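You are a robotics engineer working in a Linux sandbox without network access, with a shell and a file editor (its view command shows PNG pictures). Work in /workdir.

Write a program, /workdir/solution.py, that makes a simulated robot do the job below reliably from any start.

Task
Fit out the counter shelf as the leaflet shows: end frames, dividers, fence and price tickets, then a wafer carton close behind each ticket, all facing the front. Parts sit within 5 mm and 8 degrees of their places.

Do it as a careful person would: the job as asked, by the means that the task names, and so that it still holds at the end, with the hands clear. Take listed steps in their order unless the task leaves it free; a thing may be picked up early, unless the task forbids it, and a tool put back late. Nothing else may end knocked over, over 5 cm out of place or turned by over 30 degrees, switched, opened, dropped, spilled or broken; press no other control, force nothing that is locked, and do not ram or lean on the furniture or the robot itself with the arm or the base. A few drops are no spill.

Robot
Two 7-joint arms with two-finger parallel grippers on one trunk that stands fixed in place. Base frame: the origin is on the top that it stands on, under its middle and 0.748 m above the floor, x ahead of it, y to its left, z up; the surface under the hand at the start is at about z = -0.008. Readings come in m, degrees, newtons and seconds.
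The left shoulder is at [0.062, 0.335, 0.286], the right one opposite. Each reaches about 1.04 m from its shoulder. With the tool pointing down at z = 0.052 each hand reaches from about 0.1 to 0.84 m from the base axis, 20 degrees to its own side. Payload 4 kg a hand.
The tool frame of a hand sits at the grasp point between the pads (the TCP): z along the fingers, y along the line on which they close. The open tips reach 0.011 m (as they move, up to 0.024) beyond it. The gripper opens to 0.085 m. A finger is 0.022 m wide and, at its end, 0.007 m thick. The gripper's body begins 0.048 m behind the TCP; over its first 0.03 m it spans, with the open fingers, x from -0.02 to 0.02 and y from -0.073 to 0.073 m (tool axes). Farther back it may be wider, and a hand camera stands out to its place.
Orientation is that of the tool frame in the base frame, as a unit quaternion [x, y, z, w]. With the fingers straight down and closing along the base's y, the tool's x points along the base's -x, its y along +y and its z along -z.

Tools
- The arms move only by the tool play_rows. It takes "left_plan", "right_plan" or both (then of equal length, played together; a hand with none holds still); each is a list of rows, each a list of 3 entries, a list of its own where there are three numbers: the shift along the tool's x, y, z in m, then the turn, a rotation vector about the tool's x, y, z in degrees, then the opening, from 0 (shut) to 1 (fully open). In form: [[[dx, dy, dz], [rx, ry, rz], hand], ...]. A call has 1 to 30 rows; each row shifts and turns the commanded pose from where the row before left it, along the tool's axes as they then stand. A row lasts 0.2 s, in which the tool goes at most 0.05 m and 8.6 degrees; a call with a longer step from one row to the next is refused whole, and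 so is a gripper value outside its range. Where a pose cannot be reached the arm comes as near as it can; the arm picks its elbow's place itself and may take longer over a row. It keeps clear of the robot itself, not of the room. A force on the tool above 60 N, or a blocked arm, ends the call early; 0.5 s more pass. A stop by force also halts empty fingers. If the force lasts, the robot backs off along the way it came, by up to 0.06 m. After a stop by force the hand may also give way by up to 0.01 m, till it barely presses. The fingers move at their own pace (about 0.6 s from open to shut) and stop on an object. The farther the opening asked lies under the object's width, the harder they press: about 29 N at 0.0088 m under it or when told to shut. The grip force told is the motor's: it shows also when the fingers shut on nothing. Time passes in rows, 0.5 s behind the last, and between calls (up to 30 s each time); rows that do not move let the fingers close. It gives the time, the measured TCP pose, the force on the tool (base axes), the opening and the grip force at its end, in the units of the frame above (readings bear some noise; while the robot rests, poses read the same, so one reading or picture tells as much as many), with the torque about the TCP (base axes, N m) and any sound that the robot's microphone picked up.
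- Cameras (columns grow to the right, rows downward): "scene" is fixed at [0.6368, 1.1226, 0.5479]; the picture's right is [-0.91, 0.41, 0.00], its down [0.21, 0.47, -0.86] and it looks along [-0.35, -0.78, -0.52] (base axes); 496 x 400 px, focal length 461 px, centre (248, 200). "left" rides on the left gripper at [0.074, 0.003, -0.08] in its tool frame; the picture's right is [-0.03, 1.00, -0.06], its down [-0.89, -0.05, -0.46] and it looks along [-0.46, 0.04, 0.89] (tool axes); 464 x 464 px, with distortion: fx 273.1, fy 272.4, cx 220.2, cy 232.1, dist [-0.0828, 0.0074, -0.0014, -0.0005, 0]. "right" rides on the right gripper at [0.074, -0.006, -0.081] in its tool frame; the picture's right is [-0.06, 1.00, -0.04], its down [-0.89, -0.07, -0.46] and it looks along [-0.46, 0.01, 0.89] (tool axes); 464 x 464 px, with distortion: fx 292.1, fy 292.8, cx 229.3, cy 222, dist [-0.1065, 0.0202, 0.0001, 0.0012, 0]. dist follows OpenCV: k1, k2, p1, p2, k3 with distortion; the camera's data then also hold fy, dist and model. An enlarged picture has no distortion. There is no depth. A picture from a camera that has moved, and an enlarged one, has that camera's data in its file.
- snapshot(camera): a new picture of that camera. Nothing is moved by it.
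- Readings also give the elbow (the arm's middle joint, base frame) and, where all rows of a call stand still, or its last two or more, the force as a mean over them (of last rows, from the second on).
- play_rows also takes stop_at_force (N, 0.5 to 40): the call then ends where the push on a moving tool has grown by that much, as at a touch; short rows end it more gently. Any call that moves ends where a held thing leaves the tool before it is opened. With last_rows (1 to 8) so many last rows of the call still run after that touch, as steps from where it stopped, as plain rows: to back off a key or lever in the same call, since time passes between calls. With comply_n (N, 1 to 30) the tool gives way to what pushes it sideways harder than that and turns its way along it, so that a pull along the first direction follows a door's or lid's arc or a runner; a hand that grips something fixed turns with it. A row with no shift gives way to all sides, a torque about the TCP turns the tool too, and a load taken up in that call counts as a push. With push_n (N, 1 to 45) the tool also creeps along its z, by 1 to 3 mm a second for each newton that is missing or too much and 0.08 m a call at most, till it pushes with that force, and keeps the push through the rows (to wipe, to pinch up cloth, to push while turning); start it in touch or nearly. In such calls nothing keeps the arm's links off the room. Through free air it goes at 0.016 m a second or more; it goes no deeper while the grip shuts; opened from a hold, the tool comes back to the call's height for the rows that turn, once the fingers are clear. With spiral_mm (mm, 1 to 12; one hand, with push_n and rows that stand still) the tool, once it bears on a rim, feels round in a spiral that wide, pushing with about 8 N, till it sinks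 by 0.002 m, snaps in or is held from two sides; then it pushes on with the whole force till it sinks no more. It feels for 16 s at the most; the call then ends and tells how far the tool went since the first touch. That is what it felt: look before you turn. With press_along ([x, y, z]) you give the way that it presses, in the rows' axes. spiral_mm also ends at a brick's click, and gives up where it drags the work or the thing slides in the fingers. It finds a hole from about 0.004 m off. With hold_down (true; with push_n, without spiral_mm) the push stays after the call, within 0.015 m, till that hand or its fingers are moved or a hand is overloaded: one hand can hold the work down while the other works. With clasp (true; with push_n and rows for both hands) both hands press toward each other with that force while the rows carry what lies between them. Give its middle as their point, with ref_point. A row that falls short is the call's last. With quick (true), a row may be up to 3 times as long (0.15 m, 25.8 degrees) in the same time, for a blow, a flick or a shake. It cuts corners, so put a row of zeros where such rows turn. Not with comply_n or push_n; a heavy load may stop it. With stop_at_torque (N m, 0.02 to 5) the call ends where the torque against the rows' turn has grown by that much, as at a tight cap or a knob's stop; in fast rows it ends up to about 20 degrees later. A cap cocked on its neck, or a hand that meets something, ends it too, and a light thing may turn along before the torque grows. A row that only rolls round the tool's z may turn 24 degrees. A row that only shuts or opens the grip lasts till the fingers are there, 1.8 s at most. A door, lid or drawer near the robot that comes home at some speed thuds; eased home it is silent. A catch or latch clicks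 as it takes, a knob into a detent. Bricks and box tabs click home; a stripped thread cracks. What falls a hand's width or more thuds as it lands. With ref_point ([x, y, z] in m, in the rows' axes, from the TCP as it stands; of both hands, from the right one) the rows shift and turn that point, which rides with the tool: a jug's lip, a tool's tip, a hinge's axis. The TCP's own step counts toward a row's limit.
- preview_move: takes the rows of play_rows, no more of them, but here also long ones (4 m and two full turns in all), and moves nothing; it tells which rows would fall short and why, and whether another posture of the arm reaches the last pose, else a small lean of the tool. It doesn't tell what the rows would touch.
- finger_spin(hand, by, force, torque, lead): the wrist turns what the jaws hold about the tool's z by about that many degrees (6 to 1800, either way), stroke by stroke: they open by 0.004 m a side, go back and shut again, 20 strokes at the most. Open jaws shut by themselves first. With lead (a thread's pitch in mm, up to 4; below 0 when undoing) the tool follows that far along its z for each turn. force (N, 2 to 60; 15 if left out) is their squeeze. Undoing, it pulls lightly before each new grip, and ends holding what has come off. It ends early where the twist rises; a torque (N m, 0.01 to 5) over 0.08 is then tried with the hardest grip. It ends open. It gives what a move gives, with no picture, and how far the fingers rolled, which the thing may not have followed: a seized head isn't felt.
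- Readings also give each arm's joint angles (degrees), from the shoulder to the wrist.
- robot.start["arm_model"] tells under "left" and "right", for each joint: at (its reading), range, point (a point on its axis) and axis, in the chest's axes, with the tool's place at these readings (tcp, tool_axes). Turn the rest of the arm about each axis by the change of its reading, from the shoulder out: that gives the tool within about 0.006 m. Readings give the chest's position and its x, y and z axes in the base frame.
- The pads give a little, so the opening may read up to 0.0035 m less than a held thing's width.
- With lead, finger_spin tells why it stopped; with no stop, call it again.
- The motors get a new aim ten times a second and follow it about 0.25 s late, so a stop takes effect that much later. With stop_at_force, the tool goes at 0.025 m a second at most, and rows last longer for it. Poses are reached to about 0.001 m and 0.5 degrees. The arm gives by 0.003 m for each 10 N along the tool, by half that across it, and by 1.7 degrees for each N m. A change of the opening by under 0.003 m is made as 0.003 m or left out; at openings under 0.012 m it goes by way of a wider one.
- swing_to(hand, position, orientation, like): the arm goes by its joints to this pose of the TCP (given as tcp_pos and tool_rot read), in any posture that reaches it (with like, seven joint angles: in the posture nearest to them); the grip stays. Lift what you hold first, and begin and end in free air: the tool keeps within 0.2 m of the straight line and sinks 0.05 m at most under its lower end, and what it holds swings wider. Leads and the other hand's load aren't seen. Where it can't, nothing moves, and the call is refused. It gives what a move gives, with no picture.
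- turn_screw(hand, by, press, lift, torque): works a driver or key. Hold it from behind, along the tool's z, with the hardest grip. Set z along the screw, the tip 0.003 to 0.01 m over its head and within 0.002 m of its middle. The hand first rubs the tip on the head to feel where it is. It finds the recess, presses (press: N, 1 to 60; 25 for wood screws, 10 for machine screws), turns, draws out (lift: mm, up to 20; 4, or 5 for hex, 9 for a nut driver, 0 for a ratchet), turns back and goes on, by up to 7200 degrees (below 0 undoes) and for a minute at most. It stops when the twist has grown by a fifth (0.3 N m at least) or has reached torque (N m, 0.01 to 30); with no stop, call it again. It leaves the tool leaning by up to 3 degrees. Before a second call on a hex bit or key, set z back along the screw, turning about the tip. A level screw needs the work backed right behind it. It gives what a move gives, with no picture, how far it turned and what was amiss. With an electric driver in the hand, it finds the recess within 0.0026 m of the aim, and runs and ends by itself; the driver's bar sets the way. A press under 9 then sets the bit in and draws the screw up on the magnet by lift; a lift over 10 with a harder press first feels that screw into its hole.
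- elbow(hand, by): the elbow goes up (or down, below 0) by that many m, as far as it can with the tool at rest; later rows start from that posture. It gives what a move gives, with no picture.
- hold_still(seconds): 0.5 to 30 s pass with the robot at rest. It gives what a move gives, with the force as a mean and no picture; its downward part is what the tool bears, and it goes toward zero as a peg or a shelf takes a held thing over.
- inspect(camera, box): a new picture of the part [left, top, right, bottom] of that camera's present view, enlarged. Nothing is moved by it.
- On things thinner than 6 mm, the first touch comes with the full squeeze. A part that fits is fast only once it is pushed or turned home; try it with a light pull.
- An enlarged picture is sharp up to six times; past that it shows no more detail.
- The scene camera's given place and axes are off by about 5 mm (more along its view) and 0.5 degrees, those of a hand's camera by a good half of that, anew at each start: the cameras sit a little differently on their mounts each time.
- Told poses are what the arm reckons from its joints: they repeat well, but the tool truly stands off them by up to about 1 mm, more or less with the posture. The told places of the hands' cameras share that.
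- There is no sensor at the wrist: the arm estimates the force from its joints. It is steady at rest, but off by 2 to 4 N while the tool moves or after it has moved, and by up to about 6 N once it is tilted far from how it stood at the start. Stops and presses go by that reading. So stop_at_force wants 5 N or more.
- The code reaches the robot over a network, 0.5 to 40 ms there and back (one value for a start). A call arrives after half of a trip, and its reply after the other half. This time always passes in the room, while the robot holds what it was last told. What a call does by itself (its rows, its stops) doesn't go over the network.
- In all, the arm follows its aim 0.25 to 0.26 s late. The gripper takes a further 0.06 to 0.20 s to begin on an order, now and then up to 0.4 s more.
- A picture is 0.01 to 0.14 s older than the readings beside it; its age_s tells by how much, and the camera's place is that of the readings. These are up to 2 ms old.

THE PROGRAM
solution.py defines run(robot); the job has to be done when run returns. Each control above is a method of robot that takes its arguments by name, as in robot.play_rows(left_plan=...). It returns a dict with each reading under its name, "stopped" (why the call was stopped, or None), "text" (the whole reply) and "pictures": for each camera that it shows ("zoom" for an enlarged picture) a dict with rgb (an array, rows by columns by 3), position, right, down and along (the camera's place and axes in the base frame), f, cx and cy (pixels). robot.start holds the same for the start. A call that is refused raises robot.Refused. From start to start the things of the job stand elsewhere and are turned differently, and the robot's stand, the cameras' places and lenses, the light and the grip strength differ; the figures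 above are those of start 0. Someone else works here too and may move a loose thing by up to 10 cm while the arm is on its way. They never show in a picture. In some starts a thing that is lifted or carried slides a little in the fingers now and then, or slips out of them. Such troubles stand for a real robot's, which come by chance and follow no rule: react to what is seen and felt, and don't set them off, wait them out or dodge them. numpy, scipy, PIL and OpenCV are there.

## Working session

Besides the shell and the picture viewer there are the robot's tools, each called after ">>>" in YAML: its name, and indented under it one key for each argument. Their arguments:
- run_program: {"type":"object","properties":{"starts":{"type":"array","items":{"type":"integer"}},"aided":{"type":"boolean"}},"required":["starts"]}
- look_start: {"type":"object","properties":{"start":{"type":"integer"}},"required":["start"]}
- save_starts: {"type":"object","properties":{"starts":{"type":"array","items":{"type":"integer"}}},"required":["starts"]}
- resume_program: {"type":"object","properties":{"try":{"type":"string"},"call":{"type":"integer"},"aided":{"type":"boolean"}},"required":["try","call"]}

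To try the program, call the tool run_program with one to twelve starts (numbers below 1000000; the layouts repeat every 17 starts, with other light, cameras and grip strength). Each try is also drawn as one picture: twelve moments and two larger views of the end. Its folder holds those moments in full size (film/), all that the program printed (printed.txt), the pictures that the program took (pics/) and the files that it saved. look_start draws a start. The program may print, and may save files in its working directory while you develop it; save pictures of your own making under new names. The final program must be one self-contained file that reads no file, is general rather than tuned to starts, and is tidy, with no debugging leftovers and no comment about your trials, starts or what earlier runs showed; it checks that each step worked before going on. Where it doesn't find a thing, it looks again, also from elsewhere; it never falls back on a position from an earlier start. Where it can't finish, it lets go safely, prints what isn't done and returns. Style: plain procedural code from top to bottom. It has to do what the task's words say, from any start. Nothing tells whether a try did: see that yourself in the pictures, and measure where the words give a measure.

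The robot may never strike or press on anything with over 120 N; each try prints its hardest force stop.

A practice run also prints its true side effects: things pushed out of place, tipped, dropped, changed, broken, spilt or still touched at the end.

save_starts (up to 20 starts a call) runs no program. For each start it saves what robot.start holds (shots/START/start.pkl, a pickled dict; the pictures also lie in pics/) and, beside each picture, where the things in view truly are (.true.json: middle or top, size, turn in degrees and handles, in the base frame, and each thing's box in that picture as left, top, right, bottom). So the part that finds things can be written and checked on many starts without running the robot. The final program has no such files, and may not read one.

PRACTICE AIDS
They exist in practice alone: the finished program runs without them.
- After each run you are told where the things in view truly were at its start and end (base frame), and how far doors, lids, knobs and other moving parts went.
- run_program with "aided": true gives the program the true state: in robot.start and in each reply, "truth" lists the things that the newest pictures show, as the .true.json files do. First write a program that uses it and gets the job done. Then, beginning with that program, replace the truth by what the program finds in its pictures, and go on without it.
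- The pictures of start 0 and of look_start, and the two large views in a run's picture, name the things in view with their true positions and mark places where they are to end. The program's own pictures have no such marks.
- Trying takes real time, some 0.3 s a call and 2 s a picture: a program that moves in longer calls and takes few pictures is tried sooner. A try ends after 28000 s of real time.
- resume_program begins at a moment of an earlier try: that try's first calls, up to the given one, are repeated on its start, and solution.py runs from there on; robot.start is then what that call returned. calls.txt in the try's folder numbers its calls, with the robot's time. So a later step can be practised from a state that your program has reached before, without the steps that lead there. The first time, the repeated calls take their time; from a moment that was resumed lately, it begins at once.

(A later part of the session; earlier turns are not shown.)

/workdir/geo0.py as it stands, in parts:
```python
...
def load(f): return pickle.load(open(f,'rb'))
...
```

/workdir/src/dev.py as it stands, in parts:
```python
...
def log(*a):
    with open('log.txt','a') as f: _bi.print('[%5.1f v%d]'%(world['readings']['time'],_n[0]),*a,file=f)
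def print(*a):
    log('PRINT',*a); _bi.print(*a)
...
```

```bash
cd /workdir; cat tmp/v1.py; python tmp/v1.py 015_start0 4 92 93 94 108 109 110 111 112; grep -n "v9[12]\]\|v109\]" runs/015_start0/moves.txt | cut -c1-600
```

```text
exec(open('/workdir/off.py').read())
ims=[]
run=sys.argv[1]
for n in sys.argv[3:]:
    v=ldv(run,int(n)); im=v['rgb'][:,:,::-1].copy(); cv2.putText(im,n,(4,14),0,0.5,(0,255,255),1); ims.append(im)
mont(ims,int(sys.argv[2]))
142:[516.3 v91] l [[0.285, 0.387, 0.094, 45.586, 0.289, -0.347], [0.22, 0.6, 0.34, 50.0, -0.0, -0.0], [0.22, 0.6, 0.34, 50.0, -0.0, -0.0]] miss [-0.6  0.7 -0.7] q [-9.7, -1.4, 49.6, 101.3, 0.8, 79.3, 9.5] model (-10, 10) w 0.0129 0.1 F [0.1, 0.0, 0.0] None []
143:[518.0 v91] r [[0.37, 0.217, 0.216, -0.0, 15.0, 15.0], [0.37, 0.217, 0.216, -0.0, 15.0, 15.0]] miss [ 0.8 -0.4 -1. ] q [43.5, 47.3, -15.8, 56.5, -9.5, 74.2, -49.6] model (-43, 42) w 0.016 0.1 F [-0.5, -0.2, -0.6] None []
144:[527.4 v91] r [[0.37, 0.217, 0.23, -0.0, 15.0, 15.0], [0.032, 0.102, 0.196, -136.022, -9.909, 7.316], [0.018, 0.137, 0.162, -132.539, -0.0, 6.0], [0.018, 0.137, 0.106, -132.539, -0.0, 6.0]] miss [-1.9 -0.1  2.1] q [66.4, 51.4, -56.0, 92.1, 47.4, 68.7, 91.9] model (127, 189) w 0.016 0.2 F [0.2, -1.0, 0.3] None []
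145:[531.8 v92] r [[0.019, 0.137, 0.053, -132.539, -0.0, 6.0]] miss [-1.6 -1.6  2.8] q [67.3, 56.1, -53.2, 94.8, 52.3, 63.3, 88.3] model (126, 194) w 0.016 0.1 F [-0.6, -0.6, -0.6] None []
146:[533.0 v92] r [[0.019, 0.137, 0.053, -132.539, -0.0, 6.0], [0.019, 0.137, 0.053, -132.539, -0.0, 6.0]] miss [-1.7 -1.7  2.6] q [67.0, 56.0, -53.4, 95.2, 52.4, 62.8, 88.4] model (126, 195) w 0.0031 24.3 F [0.0, -1.4, 0.2] None []
147:[535.0 v92] r [[0.016, 0.139, 0.081, -132.539, -0.0, 6.0]] miss [-1.8 -1.2  0.9] q [67.1, 53.4, -54.9, 93.7, 50.1, 66.0, 89.5] model (126, 191) w 0.0031 24.6 F [-0.9, -1.3, -5.1] None []
148:[546.6 v92] r [[0.016, 0.139, 0.229, -132.539, -0.0, 6.0], [0.17, 0.17, 0.264, 124.214, -7.217, 3.06], [0.121, 0.113, 0.235, 59.337, 3.147, 0.327], [0.231, 0.335, 0.17, 45.62, 0.239, -0.263], [0.231, 0.335, 0.108, 45.62, 0.239, -0.263]] miss [ 2.4  1.6 -0.3] q [71.6, 64.9, -15.1, 35.1, 14.3, 81.0, -34.7] model (-30, 32) w 0.0027 23.7 F [-1.7, -0.1, -0.6] None []
149:[548.1 v92] l [[0.22, 0.6, 0.34, 50.0, -0.0, -0.0], [0.22, 0.6, 0.34, 50.0, -0.0, -0.0]] miss [-0.5  1.2 -0.5] q [-9.7, -1.4, 49.5, 101.3, 0.8, 79.3, 9.4] model (-10, 10) w 0.0853 0.0 F [-0.1, 0.0, -0.1] None []
150:[551.2 v92] l [[0.22, 0.6, 0.34, 50.0, -0.0, -0.0], [0.128, 0.493, 0.217, 60.0, 15.0, -15.0], [0.128, 0.493, 0.217, 60.0, 15.0, -15.0]] miss [0.5 0.6 0.4] q [-24.3, 5.0, 62.5, 126.9, -11.3, 71.2, 35.4] model (-28, 31) w 0.0853 0.0 F [-0.5, -1.0, 0.3] None []
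167:[587.8 v109] r [[0.23, 0.334, 0.107, 45.756, 0.026, 0.565], [0.25, -0.06, 0.34, 60.0, -0.0, -0.0], [0.25, -0.06, 0.34, 60.0, -0.0, -0.0]] miss [0.3 0.3 0.5] q [36.8, 3.3, -18.8, 97.4, 1.0, 79.0, 4.2] model (5, 12) w 0.0129 0.1 F [-1.3, -1.3, -0.9] None []
168:[589.3 v109] l [[0.128, 0.493, 0.217, 60.0, 15.0, -15.0], [0.128, 0.493, 0.217, 60.0, 15.0, -15.0]] miss [0.7 0.8 0.3] q [-24.2, 5.0, 62.5, 126.8, -11.3, 71.2, 35.3] model (-28, 31) w 0.016 0.1 F [-0.4, -1.1, 0.1] None []
169:[608.9 v109] l [[0.128, 0.493, 0.287, 60.0, 15.0, -15.0], [0.283, 0.298, 0.343, -31.982, 19.386, -5.491], [0.024, 0.194, 0.376, -132.185, 32.0, -0.0], [0.024, 0.194, 0.098, -132.185, 32.0, -0.0]] miss [-0.8  0.8  2.5] q [89.1, 35.1, -41.1, 133.4, 27.7, 56.3, -21.8] model (-5, 130) w 0.016 0.1 F [-0.3, -2.4, -0.4] None []
```

View /workdir/tmp/a.png

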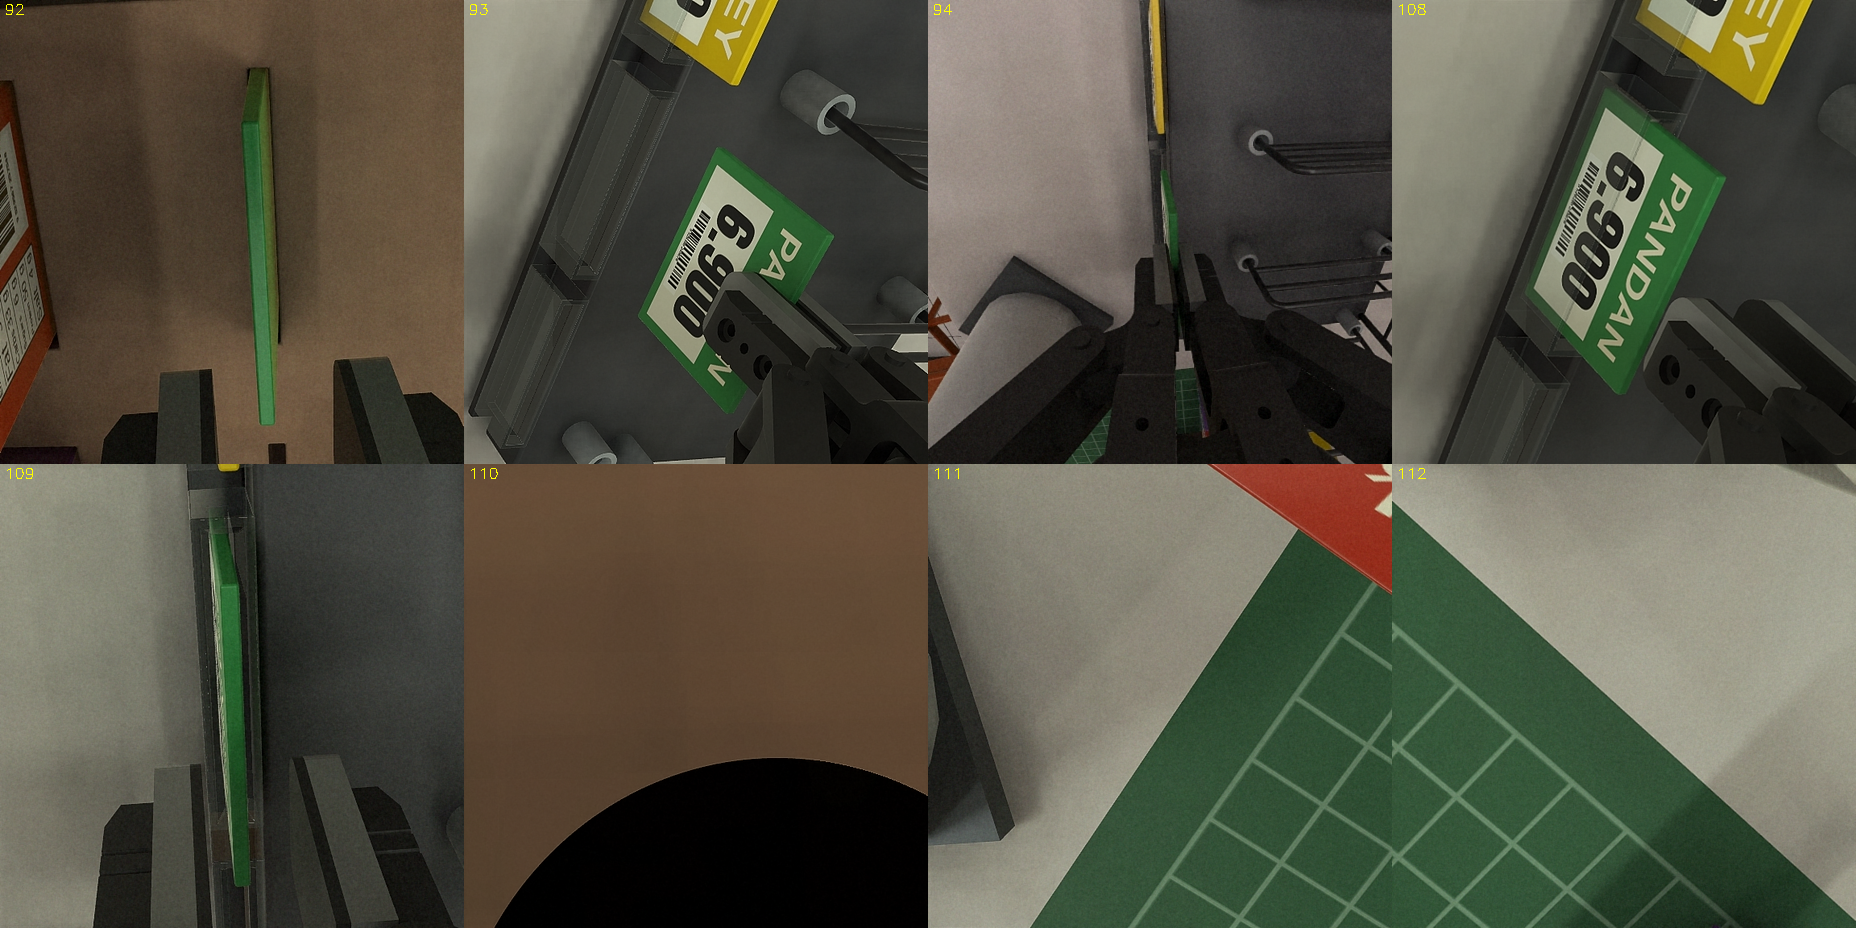

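```bash
cd /workdir; cat > tmp/lg.sh <<'EOF'
#!/bin/bash
# usage: lg.sh run from to
awk -v a=${2:-0} -v b=${3:-99999} '{t=substr($0,2); t=t+0; if (t>=a && t<=b) print}' /workdir/runs/$1/log.txt | sed -e 's/stopped in row.*changed by as.*//' -e 's/  */ /g' -e 's/\[ /[/g' -e 's/ \]/]/g' -e 's/measure_grasp/mg/' -e 's/array//' | cut -c1-170
EOF
chmod +x tmp/lg.sh; tmp/lg.sh 015_start3 | grep -v "drift\|fit mg" | head -75
```

```text
[123.7 v25] take end frame 
[140.5 v26] fit take m 0.94 s 0.98 [0.2 -0.3 0.1] [-0. -0. 0.2] TRUE [-1.3 -1.3 -0.7] yaw 0 tilt 3/3
[147.9 v26] took left [65. 0. 3.] depth 0.028 w 0.0035/0.0040 19.9
[147.9 v26] set_down end frame left [-157. 50. 30.]
[168.0 v31] fit fs:set_down m 0.95 s 0.87 [0.2 -2.8 1.3] [4. 0.2 -0.1] TRUE [0.4 -0.5 -1.1] yaw 0 tilt 4/4
[168.0 v31] take end frame 
[179.9 v32] fit take m 0.94 s 0.98 [-0.5 -0.9 -0.2] [-0.6 0.1 0.] TRUE [1.5 1.7 -1.5] yaw 179 tilt 3/2
[187.3 v32] took left [66. 0. 3.] depth 0.028 w 0.0035/0.0040 19.9
[187.3 v32] set_down end frame left [157. 50. 30.]
[203.0 v34] stop left set_down short [-0.2 0.2 -1.2] F [-0.2, -0.3, 1.5] 
[207.1 v37] fit fs:set_down m 0.97 s 0.95 [-0.4 -0.1 1.5] [0.5 0.2 0.1] TRUE [0.4 0.6 -1.3] yaw 179 tilt 0/1
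[207.1 v37] take divider 
[219.2 v38] fit take m 0.94 s 0.97 [-2. 0.4 0.] [1.1 -0.1 0.] TRUE [0.5 -1. -0.6] yaw 0 tilt 2/3
[226.6 v38] took left [66. 0. -2.] depth 0.028 w 0.0035/0.0040 19.3
[226.6 v38] set_down divider left [-78. 50. 30.]
[246.1 v43] fit fs:set_down m 0.95 s 0.90 [-0.5 0.2 0.6] [0.1 -0.1 0.3] TRUE [0.5 0.3 -0.3] yaw 0 tilt 0/0
[246.1 v43] take divider 
[258.2 v44] fit take m 0.96 s 0.97 [0.1 0.6 0.1] [1.2 0. 0.] TRUE [-0.3 -1.7 -0.3] yaw 0 tilt 2/4
[265.8 v44] took left [65. -0. -2.] depth 0.028 w 0.0035/0.0040 19.8
[265.8 v44] set_down divider left [-0. 50. 30.]
[285.4 v49] fit fs:set_down m 0.92 s 0.90 [0.2 -3.2 -0.8] [-1.1 -0.1 -0.] TRUE [-0.6 1.5 1.1] yaw 0 tilt 3/1
[285.4 v49] take divider 
[297.9 v50] fit take m 0.93 s 0.97 [-2.9 -0.2 -0.2] [0.5 -0.2 -0.1] TRUE [2.7 -0.9 -0.3] yaw 0 tilt 2/3
[305.6 v50] took left [66. 0. -2.] depth 0.028 w 0.0035/0.0040 19.4
[305.6 v50] set_down divider left [78. 50. 30.]
[325.3 v55] fit fs:set_down m 0.96 s 0.89 [-0.1 0.6 1.1] [-0.1 -0.1 0.2] TRUE [0.2 -0.3 -0.7] yaw 0 tilt 0/0
[325.3 v55] take red ticket 
[340.5 v56] fit take m 0.95 s 0.87 [0.4 -0.6 -0.1] [-1.7 0.2 0.4] TRUE [0.1 -0.3 0.5] yaw 0 tilt 0/1
[347.3 v56] took left [-133. 20. -0.] depth 0.017 w 0.0027/0.0030 18.8
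[347.3 v56] set_down red ticket left [-118. -54. 8.]
[367.1 v58] stop left set_down short [0.2 1.2 -2.5] F [-2.1, 0.1, 2.0] 
[370.8 v61] fit fs:set_down m 0.93 s 0.65 [0.5 -0.3 0.4] [-0.2 -0.1 0.1] TRUE [-0.4 0.1 0.1] yaw 0 tilt 0/0
[370.8 v61] take yellow ticket 
[388.8 v62] fit take m 0.98 s 0.88 [0.7 1.2 0.3] [0.2 -0. -0.2] TRUE [-0.2 -0.2 0.4] yaw 0 tilt 0/0
[395.4 v62] took right [-132. 20. 6.] depth 0.013 w 0.0032/0.0030 19.3
[395.4 v62] set_down yellow ticket right [-39. -54. 8.]
[408.2 v62] stop left look_at short [108.4 -150.1 -70.4] F [-1.4, 0.0, 0.5] stopped in row 11 (left hand): the arm was blocked (arm near the other
[408.2 v62] PRINT The yellow ticket: the left hand did not arrive (stopped in row 11 (left hand): the arm was blocked (arm near the other arm); the commanded pose is now 
[408.2 v62] set_down yellow ticket right [-39. -54. 8.]
[422.1 v64] stop right set_down short [1.4 -1. -24.7] F [0.7, -2.2, 1.7] 
[427.4 v67] stop right set_down short [1.7 -0.6 -25.4] F [-1.3, -0.1, -1.4] 
[432.5 v70] stop right set_down short [1.7 -0.5 -25.1] F [-2.8, 0.6, 0.4] 
[441.9 v76] fit fs:set_down m 0.94 s 0.75 [0.1 -0. 0.6] [-0.1 0.1 0.3] TRUE [0.5 0.1 -0.1] yaw 0 tilt 0/0
[441.9 v76] take yellow ticket 
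[462.6 v77] fit take m 1.00 s 1.00 [0. -0.1 0.] [0. -0. 0.] TRUE [0.5 0.2 -0.1] yaw 0 tilt 0/0
[469.4 v77] took left [-122. 0. -3.] depth 0.017 w 0.0027/0.0030 19.2
[469.4 v77] set_down yellow ticket left [-39. -54. 8.]
[491.4 v82] fit fs:set_down m 0.88 s 0.85 [0.8 0.4 0.2] [-0.1 0.2 -0.4] TRUE [-0.6 0.1 0.3] yaw 0 tilt 0/0
[491.4 v82] take green ticket 
[491.4 v82] PRINT The green ticket: no hand can get at it.
[491.4 v82] examine green ticket 
[507.7 v84] fit examine m 0.36 s 0.89 [0.9 -3.8 4.] [-2.2 8.9 -2.] TRUE [-25.7 0.6 -0.1] yaw 0 tilt 10/9
[604.5 v102] take green ticket 
[618.0 v103] fit take m 0.89 s 1.00 [1. -0. 0.1] [0.1 0.3 -3.] TRUE [-4.9 0.3 1.2] yaw 1 tilt 10/1
[624.4 v103] took right [-132. 0. 6.] depth 0.013 w 0.0043/0.0030 20.6
[624.4 v103] set_down green ticket right [118. -54. 8.]
[648.0 v105] stop right set_down short [2. -1. 2.4] F [-2.4, 1.4, -1.2] out of reach
[648.0 v105] PRINT The green ticket: the right hand was stopped (out of reach).
[648.0 v105] set_down green ticket right [118. -54. 8.]
[655.3 v105] PRINT The green ticket: the left camera has no view.
[655.3 v105] set_down green ticket right [118. -54. 8.]
[669.4 v105] PRINT The green ticket: the left camera has no view.
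[669.4 v105] set_down green ticket right [118. -54. 8.]
[683.1 v105] PRINT The green ticket: the left camera has no view.
[683.1 v105] set_down green ticket right [118. -54. 8.]
[699.5 v105] PRINT The green ticket: the left camera has no view.
[699.5 v105] set_down green ticket right [118. -54. 8.]
[713.3 v105] PRINT The green ticket: the left camera has no view.
[713.3 v105] lay_aside green ticket right
[730.6 v105] stop right lay_aside short [0.3 0.1 -22.5] F [-3.9, -0.3, -0.1] 
[734.0 v105] search_for purple ticket 
[761.7 v111] fit fs:search_for m 0.00 s 0.92 [1.1 -2.9 -0.5] [3. -0.1 -0.1] TRUE [102.8 -72.1 0.7] yaw -1 tilt 0/3
[761.7 v111] examine purple ticket 
[787.1 v113] fit examine m 0.80 s 0.86 [1.1 -0.2 -0.1] [-0.3 2.3 -0.3] TRUE [0.2 3.8 -0.8] yaw -179 tilt 0/170
[787.1 v113] take purple ticket 
```

```bash
cd /workdir; tmp/lg.sh 015_start5 | grep -v "drift\|fit mg" | head -60
```

```text
[139.0 v25] take end frame 
[155.9 v26] fit take m 0.94 s 0.98 [-0.6 -0.6 0.3] [-0.7 -0.2 -0.1] TRUE [-2. 1.3 0.2] yaw 0 tilt 3/4
[163.5 v26] took left [59. -0. 3.] depth 0.028 w 0.0039/0.0042 17.4
[163.5 v26] set_down end frame left [-166. 53. 32.]
[184.5 v31] fit fs:set_down m 0.93 s 0.92 [-0.6 1.2 0.9] [-0.2 0.1 -0.2] TRUE [1.2 -1.2 -0.6] yaw 0 tilt 1/0
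[184.5 v31] take end frame 
[196.6 v32] fit take m 0.93 s 0.97 [-1. 1.7 0.3] [1.1 -0. 0.] TRUE [4.7 -2.4 1.6] yaw -179 tilt 3/4
[204.0 v32] took left [59. 0. 3.] depth 0.028 w 0.0039/0.0042 17.2
[204.0 v32] set_down end frame left [166. 53. 32.]
[220.1 v34] stop left set_down short [-0.3 0.6 -4.8] F [0.4, -0.8, 0.0] 
[224.4 v37] fit fs:set_down m 0.97 s 0.91 [0.1 -0.2 0.7] [0.1 -0.1 -0.5] TRUE [0.4 -0.2 -0.3] yaw -178 tilt 0/0
[224.4 v37] take divider 
[236.2 v38] fit take m 0.98 s 0.97 [0.9 -0.1 -0.] [-0.9 0.1 -0.2] TRUE [-3. 1.2 1.2] yaw 0 tilt 2/2
[243.8 v38] took left [59. -0. -2.] depth 0.028 w 0.0039/0.0042 17.0
[243.8 v38] set_down divider left [-83. 53. 32.]
[248.2 v38] stop left travel short [-0.2 0.1 -46.1] F [1.0, 1.0, 0.4] stopped in row 17 (left hand): the held thing left the tool; the comma heard: thud
[248.2 v38] PRINT The divider: the left hand did not arrive (stopped in row 17 (left hand): the held thing left the tool; the commanded pose is now the measured one).
[248.2 v38] PRINT The divider slipped out of the fingers.
[248.2 v38] search_for divider 
[272.4 v44] fit fs:search_for m 0.35 s 0.89 [-0.8 -1. 0.1] [0.2 -0. -0.7] TRUE [14.2 1.5 -31.5] yaw 7 tilt 90/0
[272.4 v44] fit fs:search_for m 0.13 s 0.92 [-3.5 -1.2 -0.2] [3.4 0. 0.1] TRUE [17.2 82.4 -36.2] yaw 6 tilt 90/3
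[272.4 v44] examine divider 
[289.9 v46] fit examine m 0.95 s 0.96 [0.8 -1.9 -0.2] [-5.5 0. -0.] TRUE [1.4 -0.6 -0.3] yaw 0 tilt 90/87
[289.9 v46] take divider 
[298.5 v47] fit take m 0.98 s 0.74 [1.7 -3.4 2.3] [1.9 -0.6 -0.1] TRUE [-0.4 2.8 -2.7] yaw 0 tilt 90/89
[301.8 v47] stop left take short [-0.2 -0.5 -3.7] F [1.4, 0.0, 0.6] 
[304.5 v47] stop left take short [0.6 -0.6 16.2] F [1.2, -0.5, -2.8] stopped in row 4 (left hand): the held thing left the tool; the comman
[304.5 v47] PRINT The divider: the left hand was stopped (stopped in row 4 (left hand): the held thing left the tool; the commanded pose is now the measured one).
[304.5 v47] PRINT The divider slipped out of the fingers.
[304.5 v47] search_for divider 
[341.3 v53] fit fs:search_for m 0.36 s 0.90 [-0.8 -0.1 0.5] [-1.9 0.1 -0.7] TRUE [14.3 1.7 -31.8] yaw 8 tilt 90/2
[341.3 v53] fit fs:search_for m 0.13 s 0.88 [-3.1 -1.4 -0.4] [1.4 -0. 0.1] TRUE [16.8 83.8 -33.1] yaw 7 tilt 90/1
[341.3 v53] examine divider 
[365.7 v55] fit examine m 0.94 s 0.96 [0.7 -0.8 -1.3] [-2.4 0.4 -1.1] TRUE [1.2 -0.5 -0.5] yaw 0 tilt 90/88
[365.7 v55] take divider 
[374.3 v56] fit take m 0.99 s 0.74 [1.5 -3.5 2.4] [1.8 -0.4 0.2] TRUE [-0.3 2.9 -3.1] yaw 0 tilt 90/89
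[377.7 v56] stop left take short [-0.2 -1.5 -3.5] F [0.5, -0.3, -1.2] 
[380.7 v56] stop left take short [0.5 -0.3 13.1] F [1.0, 0.5, -2.6] stopped in row 5 (left hand): the held thing left the tool; the comman
[380.7 v56] PRINT The divider: the left hand was stopped (stopped in row 5 (left hand): the held thing left the tool; the commanded pose is now the measured one).
[380.7 v56] PRINT The divider slipped out of the fingers.
[380.7 v56] search_for divider 
[416.5 v62] fit fs:search_for m 0.39 s 0.89 [-1.9 -2. -0.4] [0.9 0.1 0.1] TRUE [14.6 1.3 -31.] yaw 8 tilt 90/1
[416.5 v62] fit fs:search_for m 0.14 s 0.87 [-2.2 2.5 -0.4] [-3.5 0. 0.6] TRUE [15.7 81.7 -26.1] yaw 7 tilt 90/4
[416.5 v62] examine divider 
[440.7 v64] fit examine m 0.98 s 0.97 [-0.3 -0.5 -1.5] [3.4 -0.3 0.2] TRUE [-0.9 0.9 -0.4] yaw -179 tilt 90/87
[440.7 v64] take divider 
[453.6 v65] fit take m 0.75 s 0.72 [-1.7 0.8 1.4] [-1.5 -0.1 -0.2] TRUE [0.8 0.2 -1.9] yaw -179 tilt 90/89
[456.9 v65] stop left take short [0.1 -0.3 -3.5] F [0.8, -0.1, 0.3] 
[459.6 v65] stop left take short [-0.2 0.2 15.9] F [0.5, 0.6, -2.7] stopped in row 4 (left hand): the held thing left the tool; the comman
[459.6 v65] PRINT The divider: the left hand was stopped (stopped in row 4 (left hand): the held thing left the tool; the commanded pose is now the measured one).
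[459.6 v65] PRINT The divider slipped out of the fingers.
[459.6 v65] search_for divider 
[487.2 v71] fit fs:search_for m 0.34 s 0.88 [-2.5 -0.6 -0.5] [-1.9 0. 0.] TRUE [15.2 1.4 -30.9] yaw 8 tilt 90/2
[487.2 v71] fit fs:search_for m 0.14 s 0.85 [-2.8 0.1 0.1] [-0.1 -0. -0.] TRUE [15.5 82.5 -31.3] yaw 8 tilt 90/0
[487.2 v71] examine divider 
[509.4 v73] fit examine m 0.94 s 0.96 [0.5 -0.3 -0.8] [-2.6 0.2 -1.2] TRUE [1. -0.1 -0.5] yaw 0 tilt 90/87
[509.4 v73] take divider 
[515.2 v74] fit take m 0.00 s 0.00 [0. 0. 0.] [-0. 0. -0.] TRUE [1. -0.1 -0.5] yaw 0 tilt 90/87
[520.9 v74] stop left take short [-0. 0.4 8.8] F [2.2, -0.3, -2.7] stopped in row 6 (left hand): the held thing left the tool; the comman
[520.9 v74] PRINT The divider: the left hand was stopped (stopped in row 6 (left hand): the held thing left the tool; the commanded pose is now the measured one).
```

```bash
cd /workdir; python tmp/v1.py 015_start5 4 38 39 45 47 56 65 73 74; grep "v38\]\|v47\]\|v56\]" runs/015_start5/moves.txt | head -16 | sed -e 's/ q .*model/ /' | cut -c1-330; tmp/lg.sh 015_start5 520 | grep -v "drift\|fit \|PRINT\|search_for\|examine" | cut -c1-150 | head -50
```

```text
[240.4 v38] l [[0.544, 0.579, 0.06, 59.343, -0.254, -2.446]] miss [-0.4  0.4  0.1]  (30, 79) w 0.0242 0.0 F [0.1, 0.2, -0.7] None []
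[241.7 v38] l [[0.544, 0.579, 0.06, 59.343, -0.254, -2.446], [0.544, 0.579, 0.06, 59.343, -0.254, -2.446]] miss [-0.3  0.5  0.1]  (29, 78) w 0.0039 17.1 F [2.2, -0.9, -0.8] None []
[243.8 v38] l [[0.543, 0.58, 0.088, 59.343, -0.254, -2.446]] miss [-0.3 -0.2  0.5]  (30, 78) w 0.0039 17.0 F [1.1, 0.2, -4.0] None []
[248.2 v38] l [[0.543, 0.58, 0.228, 59.343, -0.254, -2.446], [0.442, 0.404, 0.228, 138.517, -0.02, -0.085], [0.442, 0.404, 0.132, 138.517, -0.02, -0.085]] miss [ -0.1   0.1 -46.1]  (128, 118) w 0.0 16.9 F [1.0, 1.0, 0.4] stopped in row 17 (left hand): the held thing left the tool; the commanded pose is now the ['heard: thud']
[248.9 v38] l [[0.442, 0.404, 0.195, 138.78, -0.228, -0.281]] miss [ 0.   0.4 -0.4]  (128, 113) w 0.0 17.4 F [1.3, -0.5, -2.7] None []
[250.4 v38] l [[0.442, 0.404, 0.195, 138.78, -0.228, -0.281], [0.442, 0.404, 0.195, 138.78, -0.228, -0.281]] miss [0.1 0.  0.1]  (129, 113) w 0.085 0.0 F [1.4, -0.4, -2.0] None []
[252.8 v38] l [[0.442, 0.404, 0.195, 138.78, -0.228, -0.281], [0.506, 0.36, 0.349, 150.0, -0.0, -0.0], [0.506, 0.36, 0.349, 150.0, -0.0, -0.0]] miss [-0.1 -0.4  0.3]  (146, 108) w 0.085 0.1 F [0.6, 0.7, -1.6] None []
[301.8 v47] l [[0.453, 0.399, 0.047, 144.947, -0.166, 2.991]] miss [ 0.1  0.3 -3.7]  (131, 269) w 0.0121 0.1 F [1.4, 0.0, 0.6] stopped in row 12 (left hand): the force on the tool changed by as much as was asked; the  []
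[302.5 v47] l [[0.453, 0.399, 0.05, 144.947, -0.166, 2.991]] miss [0.2 0.  0.2]  (131, 269) w 0.0121 0.0 F [1.5, 0.3, 0.1] None []
[303.6 v47] l [[0.453, 0.399, 0.05, 144.947, -0.166, 2.991], [0.453, 0.399, 0.05, 144.947, -0.166, 2.991]] miss [0.2 0.5 0.2]  (131, 269) w 0.0039 17.8 F [2.1, 1.3, -0.3] None []
[304.5 v47] l [[0.453, 0.399, 0.078, 144.947, -0.166, 2.991]] miss [ 0.7  1.  16.2]  (131, 268) w 0.0 17.0 F [1.2, -0.5, -2.8] stopped in row 4 (left hand): the held thing left the tool; the commanded pose is now the  []
[306.4 v47] l [[0.453, 0.4, 0.195, 144.732, -0.328, 2.749]] miss [-0.5 -0.  -0.4]  (133, 249) w 0.0 16.6 F [0.9, -0.4, -2.6] None []
[307.9 v47] l [[0.453, 0.4, 0.195, 144.732, -0.328, 2.749], [0.453, 0.4, 0.195, 144.732, -0.328, 2.749]] miss [-0.4  0.1 -0.3]  (133, 249) w 0.085 0.0 F [1.1, -0.6, -2.2] None []
[310.3 v47] l [[0.453, 0.4, 0.195, 144.732, -0.328, 2.749], [0.532, 0.377, 0.349, 150.0, -0.0, -0.0], [0.532, 0.377, 0.349, 150.0, -0.0, -0.0]] miss [-0.2  0.1  0.2]  (144, 206) w 0.085 0.1 F [0.0, 0.6, -1.6] None []
[377.7 v56] l [[0.453, 0.398, 0.047, 145.887, -0.236, 2.485]] miss [ 0.7  1.2 -3.6]  (132, 238) w 0.0125 0.2 F [0.5, -0.3, -1.2] stopped in row 12 (left hand): the force on the tool changed by as much as was asked; the  []
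[378.4 v56] l [[0.453, 0.398, 0.05, 145.887, -0.236, 2.485]] miss [0.7 0.8 0.2]  (132, 238) w 0.0121 0.0 F [0.3, -0.4, -1.3] None []
[520.9 v74] stop left take short [-0. 0.4 8.8] F [2.2, -0.3, -2.7] stopped in row 6 (left hand): the held thing left the tool; the comman
[562.1 v82] take divider 
[578.5 v83] stop left take short [-0.2 -0.9 -4.1] F [0.8, -0.3, 1.5] 
[582.0 v83] stop left take short [0.4 -0.4 13.9] F [0.7, -0.6, -3.0] stopped in row 4 (left hand): the held thing left the tool; the comman
[627.9 v91] take divider 
[636.9 v92] stop left take short [0.6 -1.2 -2.3] F [1.2, 0.6, -0.4] 
[655.4 v94] take divider 
[665.8 v95] stop left take short [-0.3 -1.1 -4.3] F [1.3, 1.2, -0.2] 
[668.5 v95] stop left take short [0.5 -1.4 15.9] F [1.7, 0.5, -1.9] stopped in row 4 (left hand): the held thing left the tool; the comman
[721.8 v103] take divider 
[737.8 v104] stop left take short [-0.4 -1.1 -4.1] F [0.8, 0.2, 0.6] 
[740.8 v104] stop left take short [0.3 -0.4 17.2] F [1.7, -0.8, -1.5] stopped in row 4 (left hand): the held thing left the tool; the comman
[790.8 v112] take divider 
[804.3 v113] stop left take short [-0.5 -0.4 -5.9] F [0.7, -0.5, 0.5] 
[824.8 v115] take divider 
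[839.0 v116] stop left take short [0. -0.9 -3.9] F [0.4, 1.4, 0.1] 
[842.2 v116] stop left take short [0.4 -0. 15.7] F [0.8, 1.4, -2.7] stopped in row 4 (left hand): the held thing left the tool; the comman
[842.2 v116] lay_aside divider left
[846.1 v116] stop left lay_aside short [-0.3 0.6 -38.3] F [0.5, 0.7, 1.2] 
[848.7 v116] take divider 
[863.3 v117] took left [59. -10. -2.] depth 0.028 w 0.0039/0.0042 16.9
[863.3 v117] set_down divider left [0. 53. 32.]
[882.6 v122] take divider 
[901.5 v123] took left [59. -0. -2.] depth 0.028 w 0.0039/0.0042 16.9
[901.5 v123] set_down divider left [83. 53. 32.]
[921.3 v128] take red ticket 
[942.9 v129] took left [-132. 20. 6.] depth 0.013 w 0.0047/0.0032 17.8
[942.9 v129] set_down red ticket left [-41. -57. 8.]
[959.7 v131] set_down red ticket left [41. -57. 8.]
[975.6 v133] set_down red ticket left [-41. -57. 8.]
[991.3 v135] set_down red ticket left [41. -57. 8.]
[1006.6 v137] set_down red ticket left [-41. -57. 8.]
[1022.1 v139] set_down red ticket left [41. -57. 8.]
[1037.3 v141] set_down red ticket left [124. -57. 8.]
[1054.5 v143] lay_aside red ticket left
[1065.3 v143] stop left lay_aside short [0.7 1.3 -39.3] F [-0.3, 0.7, -0.9] 
[1069.5 v143] take yellow ticket 
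[1106.5 v144] took right [48. -31. -6.] depth 0.013 w 0.0055/0.0032 18.6
[1106.5 v144] set_down yellow ticket right [-41. -57. 8.]
[1106.5 v144] set_down yellow ticket right [-41. -57. 8.]
[1106.5 v144] set_down yellow ticket right [-41. -57. 8.]
[1106.5 v144] set_down yellow ticket right [-41. -57. 8.]
[1106.5 v144] set_down yellow ticket right [41. -57. 8.]
[1106.5 v144] set_down yellow ticket right [-41. -57. 8.]
[1106.5 v144] set_down yellow ticket right [41. -57. 8.]
[1106.5 v144] lay_aside yellow ticket right
[1141.5 v144] stop right lay_aside short [1.4 0.6 -21.] F [-0.7, -2.1, 0.9] 
[1145.4 v144] take green ticket 
[1166.7 v147] take green ticket 
[1184.8 v148] took left [49. 45. -3.] depth 0.017 w 0.0031/0.0032 16.6
```

View /workdir/tmp/a.png

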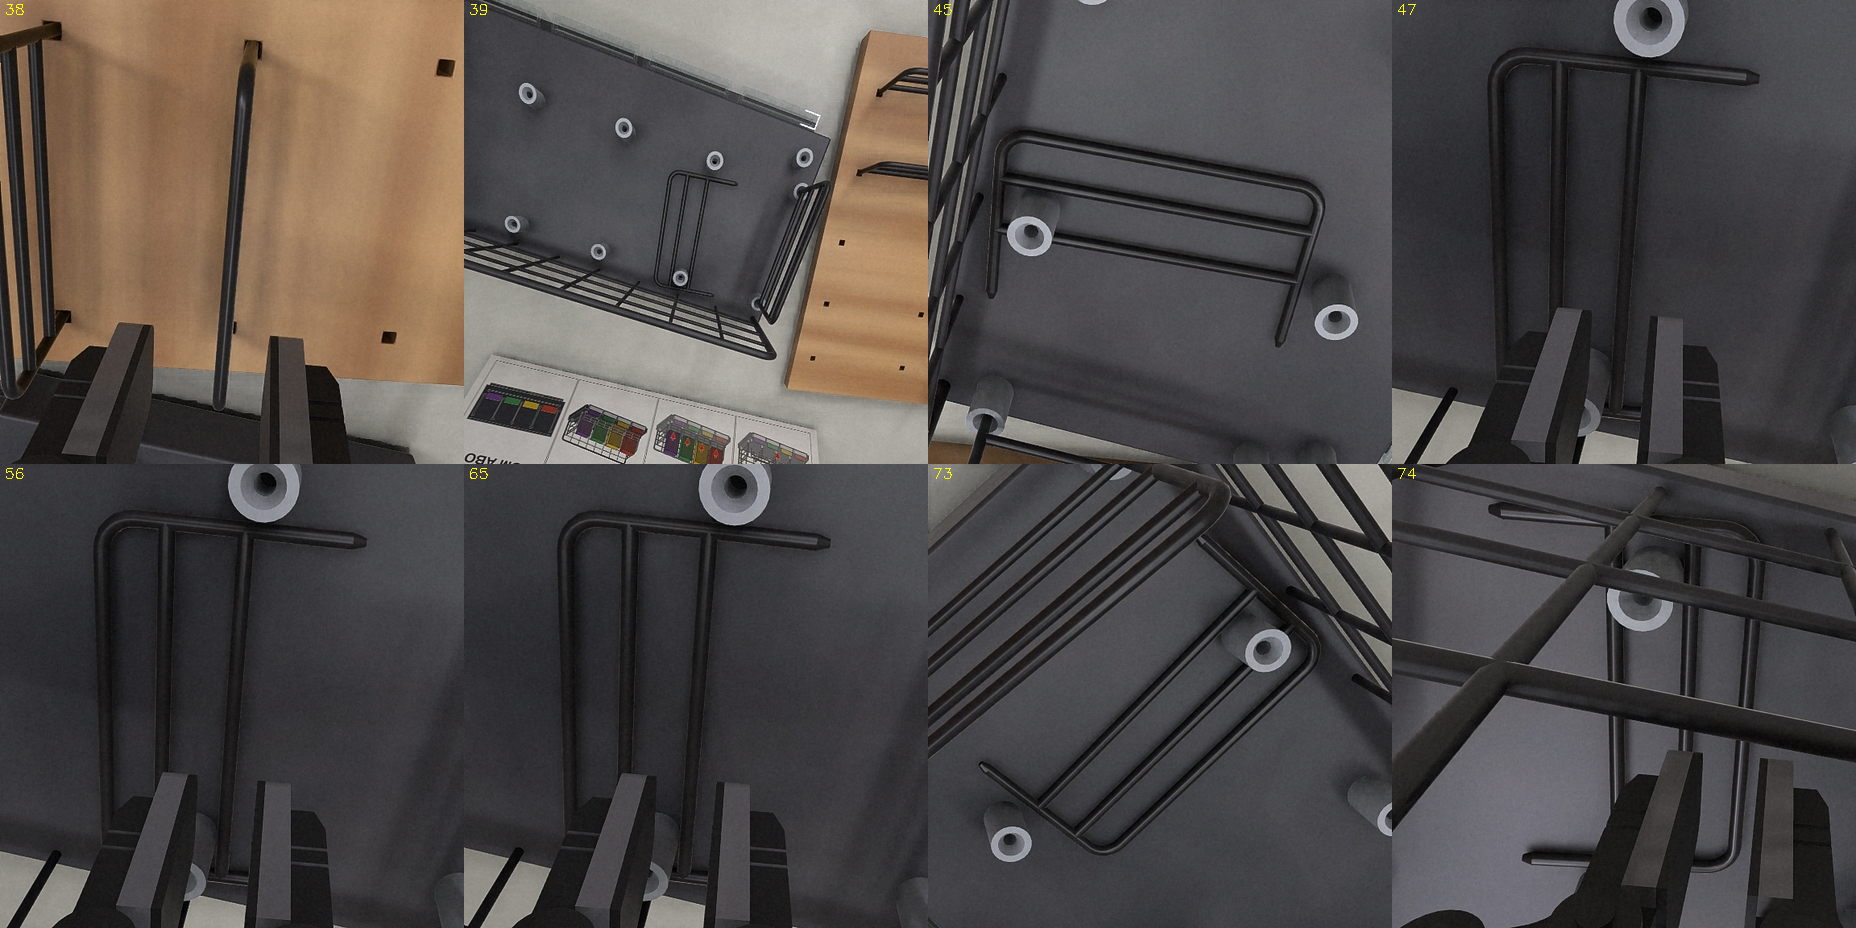

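```bash
cd /workdir; for r in 0 5; do grep -B3 -m1 "upper arm" runs/015_start$r/moves.txt | sed -e 's/\.0,/,/g' -e 's/ w .*stopped/ stopped/' -e 's/ w .*//' | cut -c1-480; echo; done; grep -B2 -m1 "near the other" runs/015_start3/moves.txt | sed -e 's/\.0,/,/g' -e 's/ w .*//'| cut -c1-400;  echo; grep "v103\]\|v105\]" runs/015_start3/moves.txt | head -9 | sed -e 's/\.0,/,/g' -e 's/ w .*//'| cut -c1-400; wc -l runs/015*/refused.txt; cat runs/015*/refused.txt | sed 's/.*\]\] //' | sed 's/[0-9.]\+/N/g' | cut -c1-150 | sort | uniq -c | sort -rn | head; python - <<'EOF'
import pickle
s=pickle.load(open('/workdir/shots/0/start.pkl','rb'))
for j in s['arm_model']['right']['joints'] if 'joints' in s['arm_model']['right'] else [s['arm_model']['right']]: print(j)
EOF
```

```text
[1318.6 v190] r [[0.114, 0.085, 0.192, 133.872, 19.225, 6.893], [0.113, 0.156, 0.206, 180, -0, -0.0], [0.113, 0.156, 0.206, 180, -0, -0.0]] miss [-2.9  1.  -0.1] q [59.4, 35.4, -40, 85.3, 23.7, 67.9, 76.7] model (96, 107)
[1328.9 v191] r [[0.113, 0.156, 0.206, 180, -0, -0.0], [0.204, 0.055, 0.206, -90, -0, -0.0], [0.204, 0.055, 0.206, -90, -0, -0.0]] miss [-0.4 -2.5 -1. ] q [86.8, 20.8, 24.1, 102.1, -9.7, 59.3, -149.1] model (-159, 40)
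[1337.6 v192] r [[0.204, 0.055, 0.206, -90, -0, -0.0], [0.204, 0.055, 0.206, -90, -0, -0.0]] miss [-0.4 -2.5 -0.8] q [86.8, 20.8, 24.1, 102.1, -9.7, 59.3, -149.0] model (-159, 40)
[1347.4 v192] r [[0.204, 0.055, 0.206, -90, -0, -0.0], [0.165, 0.028, 0.2, 133.407, -44.97, 7.577], [0.165, 0.028, 0.14, 133.407, -44.97, 7.577]] miss [ 39.5  -2.  -47.3] q [-9.1, 35.9, -68.5, 125, -14.6, 30.1, 80.1] model (124, 197) stopped in row 7 (right hand): the arm was blocked (upper arm on something outside); the c []

[1520.9 v201] r [[0.25, -0.06, 0.34, 60, -0, -0.0], [0.469, 0.242, 0.212, 120, -45, -0.0], [0.469, 0.242, 0.212, 120, -45, -0.0]] miss [  -4.9 -164.   -97. ] q [0.9, 45.8, -84.7, 91.4, 45.1, 62.4, 3.7] model (56, 246) stopped in row 10 (right hand): the arm was blocked; the commanded pose is now the measure []
[1526.7 v201] r [[0.363, 0.097, 0.277, 91.588, -22.737, -0.732], [0.25, -0.06, 0.34, 60, -0, -0.0], [0.25, -0.06, 0.34, 60, -0, -0.0]] miss [ 0.6 -0.7  0.1] q [-10.6, 22.3, -89.7, 95.9, 22.4, 84.5, -21.5] model (5, 151)
[1527.8 v201] l [[0.376, 0.406, 0.246, 48.323, 0.074, 0.153], [0.376, 0.406, 0.246, 48.323, 0.074, 0.153], [0.376, 0.406, 0.246, 48.323, 0.074, 0.153]] miss [-0.3 -0.7  0.6] q [46.6, 12.1, 71.9, 113.2, -12.7, 63.7, -17.6] model (35, 77)
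[1530.9 v201] r [[0.25, -0.06, 0.34, 60, -0, -0.0], [0.469, 0.241, 0.212, 120, -45, -0.0], [0.469, 0.241, 0.212, 120, -45, -0.0]] miss [  -0.2 -135.   -82.6] q [2, 50.1, -84.2, 88.5, 46.5, 59.9, 10.8] model (67, 254) stopped in row 11 (right hand): the arm was blocked (upper arm on something outside); the  []

[400.9 v62] r [[0.113, 0.194, 0.104, -132.821, 20, 6.0], [0.233, 0.28, 0.207, -141.778, 21.056, 0.61], [0.28, 0.403, 0.188, -121.792, 19.962, -0.35], [0.28, 0.403, 0.113, -121.792, 19.962, -0.35]] miss [0.1 1.7 0.3] q [74.1, 59.8, -3.8, 47.9, 10.7, 53.3, 158.1] model (160, 15)
[402.4 v62] l [[0.22, 0.6, 0.34, 50, -0, -0.0], [0.22, 0.6, 0.34, 50, -0, -0.0]] miss [-1.4  0.3  0.4] q [-34.9, -0.1, 24.9, 100.6, 0, 79.7, 9.6] model (-9, 5)
[408.2 v62] l [[0.22, 0.6, 0.34, 50, -0, -0.0], [0.446, 0.312, 0.214, 30, 15, 15.0], [0.446, 0.312, 0.214, 30, 15, 15.0]] miss [ -23.5 -196.1  -14.8] q [99.1, -15.5, 111.3, 104.2, 15.7, 79.8, -33.7] model (19, 84)

[621.4 v103] r [[0.069, 0.146, 0.064, -132.229, -0, 6.0]] miss [1.4 0.4 1.2] q [68.7, 49, -38.8, 93.7, 39.4, 56.8, 104.7] model (132, 135)
[622.5 v103] r [[0.069, 0.146, 0.064, -132.229, -0, 6.0], [0.069, 0.146, 0.064, -132.229, -0, 6.0]] miss [1.2 0.1 0.2] q [68.6, 48.8, -38.9, 93.8, 39.2, 56.7, 104.6] model (132, 134)
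[624.4 v103] r [[0.067, 0.148, 0.091, -132.229, -0, 6.0]] miss [1.1 0.7 0.5] q [68, 46.6, -40.6, 92.3, 37.5, 60, 106.2] model (133, 134)
[633.9 v103] r [[0.067, 0.148, 0.231, -132.229, -0, 6.0], [0.238, 0.175, 0.317, 169.795, -0.98, 4.391], [0.215, 0.299, 0.213, 58.222, -0.029, -0.253], [0.215, 0.299, 0.114, 58.222, -0.029, -0.253]] miss [-0.  -1.5  0.1] q [73.4, 56.3, -7.5, 52.2, 6.6, 71.5, -20.8] model (-18, 24)
[635.5 v103] l [[0.22, 0.6, 0.34, 50, -0, -0.0], [0.22, 0.6, 0.34, 50, -0, -0.0]] miss [ 0.  -0.3 -0.5] q [60.3, 1.4, 124.7, 101.1, -1.2, 79.8, 14.9] model (-10, 21)
[646.0 v103] l [[0.22, 0.6, 0.355, 50, -0, -0.0], [0.373, 0.411, 0.346, 30.059, -3.958, 4.074], [0.317, 0.148, 0.287, 30, -0, 15.0], [0.317, 0.148, 0.228, 30, -0, 15.0]] miss [-1.1  0.1  0. ] q [90.7, 30.4, 74.6, 106, -19, 77.7, -39.3] model (73, 169)
[648.0 v105] r [[0.215, 0.299, 0.115, 58.028, -6.77, -0.77]] miss [-0.5 -2.3  2.3] q [73.6, 55.9, -7.3, 53.1, 6.8, 70.8, -21.1] model (-18, 24)
[654.1 v105] l [[0.317, 0.148, 0.254, 30, -0, 15.0], [0.364, 0.301, 0.374, 30.497, 0.677, 10.348], [0.22, 0.6, 0.34, 50, -0, -0.0], [0.22, 0.6, 0.34, 50, -0, -0.0]] miss [-0.7 -0.6 -0.5] q [85.9, 0.5, 149.9, 100.8, -0.2, 79.6, 14.3] model (-10, 18)
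[655.3 v105] r [[0.213, 0.3, 0.113, 58.821, -0.712, -0.138], [0.215, 0.299, 0.115, 58.028, -6.77, -0.77], [0.215, 0.299, 0.115, 58.028, -6.77, -0.77]] miss [ 0.2  0.7 -0.8] q [74.8, 51.4, -5.8, 62.4, 8.8, 60.7, -24.3] model (-21, 21)
   749 runs/015_start0/refused.txt
     1 runs/015_start2/refused.txt
   294 runs/015_start3/refused.txt
    39 runs/015_start5/refused.txt
  1083 total
    245 left hand would fall short: row N, N (row N: joint N, N at its end (N is at the shoulder); short by N m and N degrees; another posture of the arm reac
    174 left hand would fall short: row N, N, N (row N: joint N, N at its end (N is at the shoulder); short by N m and N degrees; another posture of the arm r
    102 left hand would fall short: row N, N, N, N (row N: joint N, N at its end (N is at the shoulder); short by N m and N degrees; another posture of the ar
    101 left hand would fall short: row N, N, N, N, N, N (row N: joint N, N at its end (N is at the shoulder); short by N m and N degrees; another posture of 
     88 left hand would fall short: row N, N (row N: the arm would meet the other arm; short by N m and N degrees; no clear posture reaches the last pose from
     68 left hand would fall short: row N, N, N, N, N, N, N (row N: joint N, N at its end (N is at the shoulder); short by N m and N degrees; another posture 
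     49 left hand would fall short: row N, N (row N: the arm would meet the other arm; short by N m and N degrees; another posture of the arm reaches the last
     47 left hand would fall short: row N, N, N (row N: the arm would meet the other arm; short by N m and N degrees; no clear posture reaches the last pose f
     45 left hand would fall short: row N, N, N, N, N (row N: joint N, N at its end (N is at the shoulder); short by N m and N degrees; another posture of the
     33 left hand would fall short: row N, N, N, N (row N: the arm would meet the other arm; short by N m and N degrees; another posture of the arm reaches th
{'at': [49.52, 24.61, 0.12, 75.83, -0.05, 79.49, 130.61], 'range': [[-175.0, 175.0], [-126.0, 126.0], [-175.0, 175.0], [2.0, 145.0], [-175.0, 175.0], [-117.0, 117.0], [-175.0, 175.0]], 'point': [[0.06, -0.33, -0.1283], [0.0641, -0.3335, 0.0], [0.1258, -0.271, 0.1913], [0.1779, -0.2002, 0.3826], [0.3064, -0.0404, 0.3448], [0.374, 0.0388, 0.3256], [0.374, 0.0391, 0.1581]], 'axis': [[0.0, 0.0, 1.0], [-0.7606, 0.6492, 0.0], [-0.2704, -0.3168, -0.9092], [-0.7595, 0.6506, -0.0008], [-0.6399, -0.7468, 0.1812], [-0.7594, 0.6507, 0.0], [-0.0007, -0.0009, 1.0]], 'slides': [False, False, False, False, False, False, False], 'tcp': [0.3741, 0.0392, 0.0161], 'tool_axes': [[-1.0, -0.0002, -0.0007], [-0.0002, 1.0, 0.0009], [0.0007, 0.0009, -1.0]]}
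```

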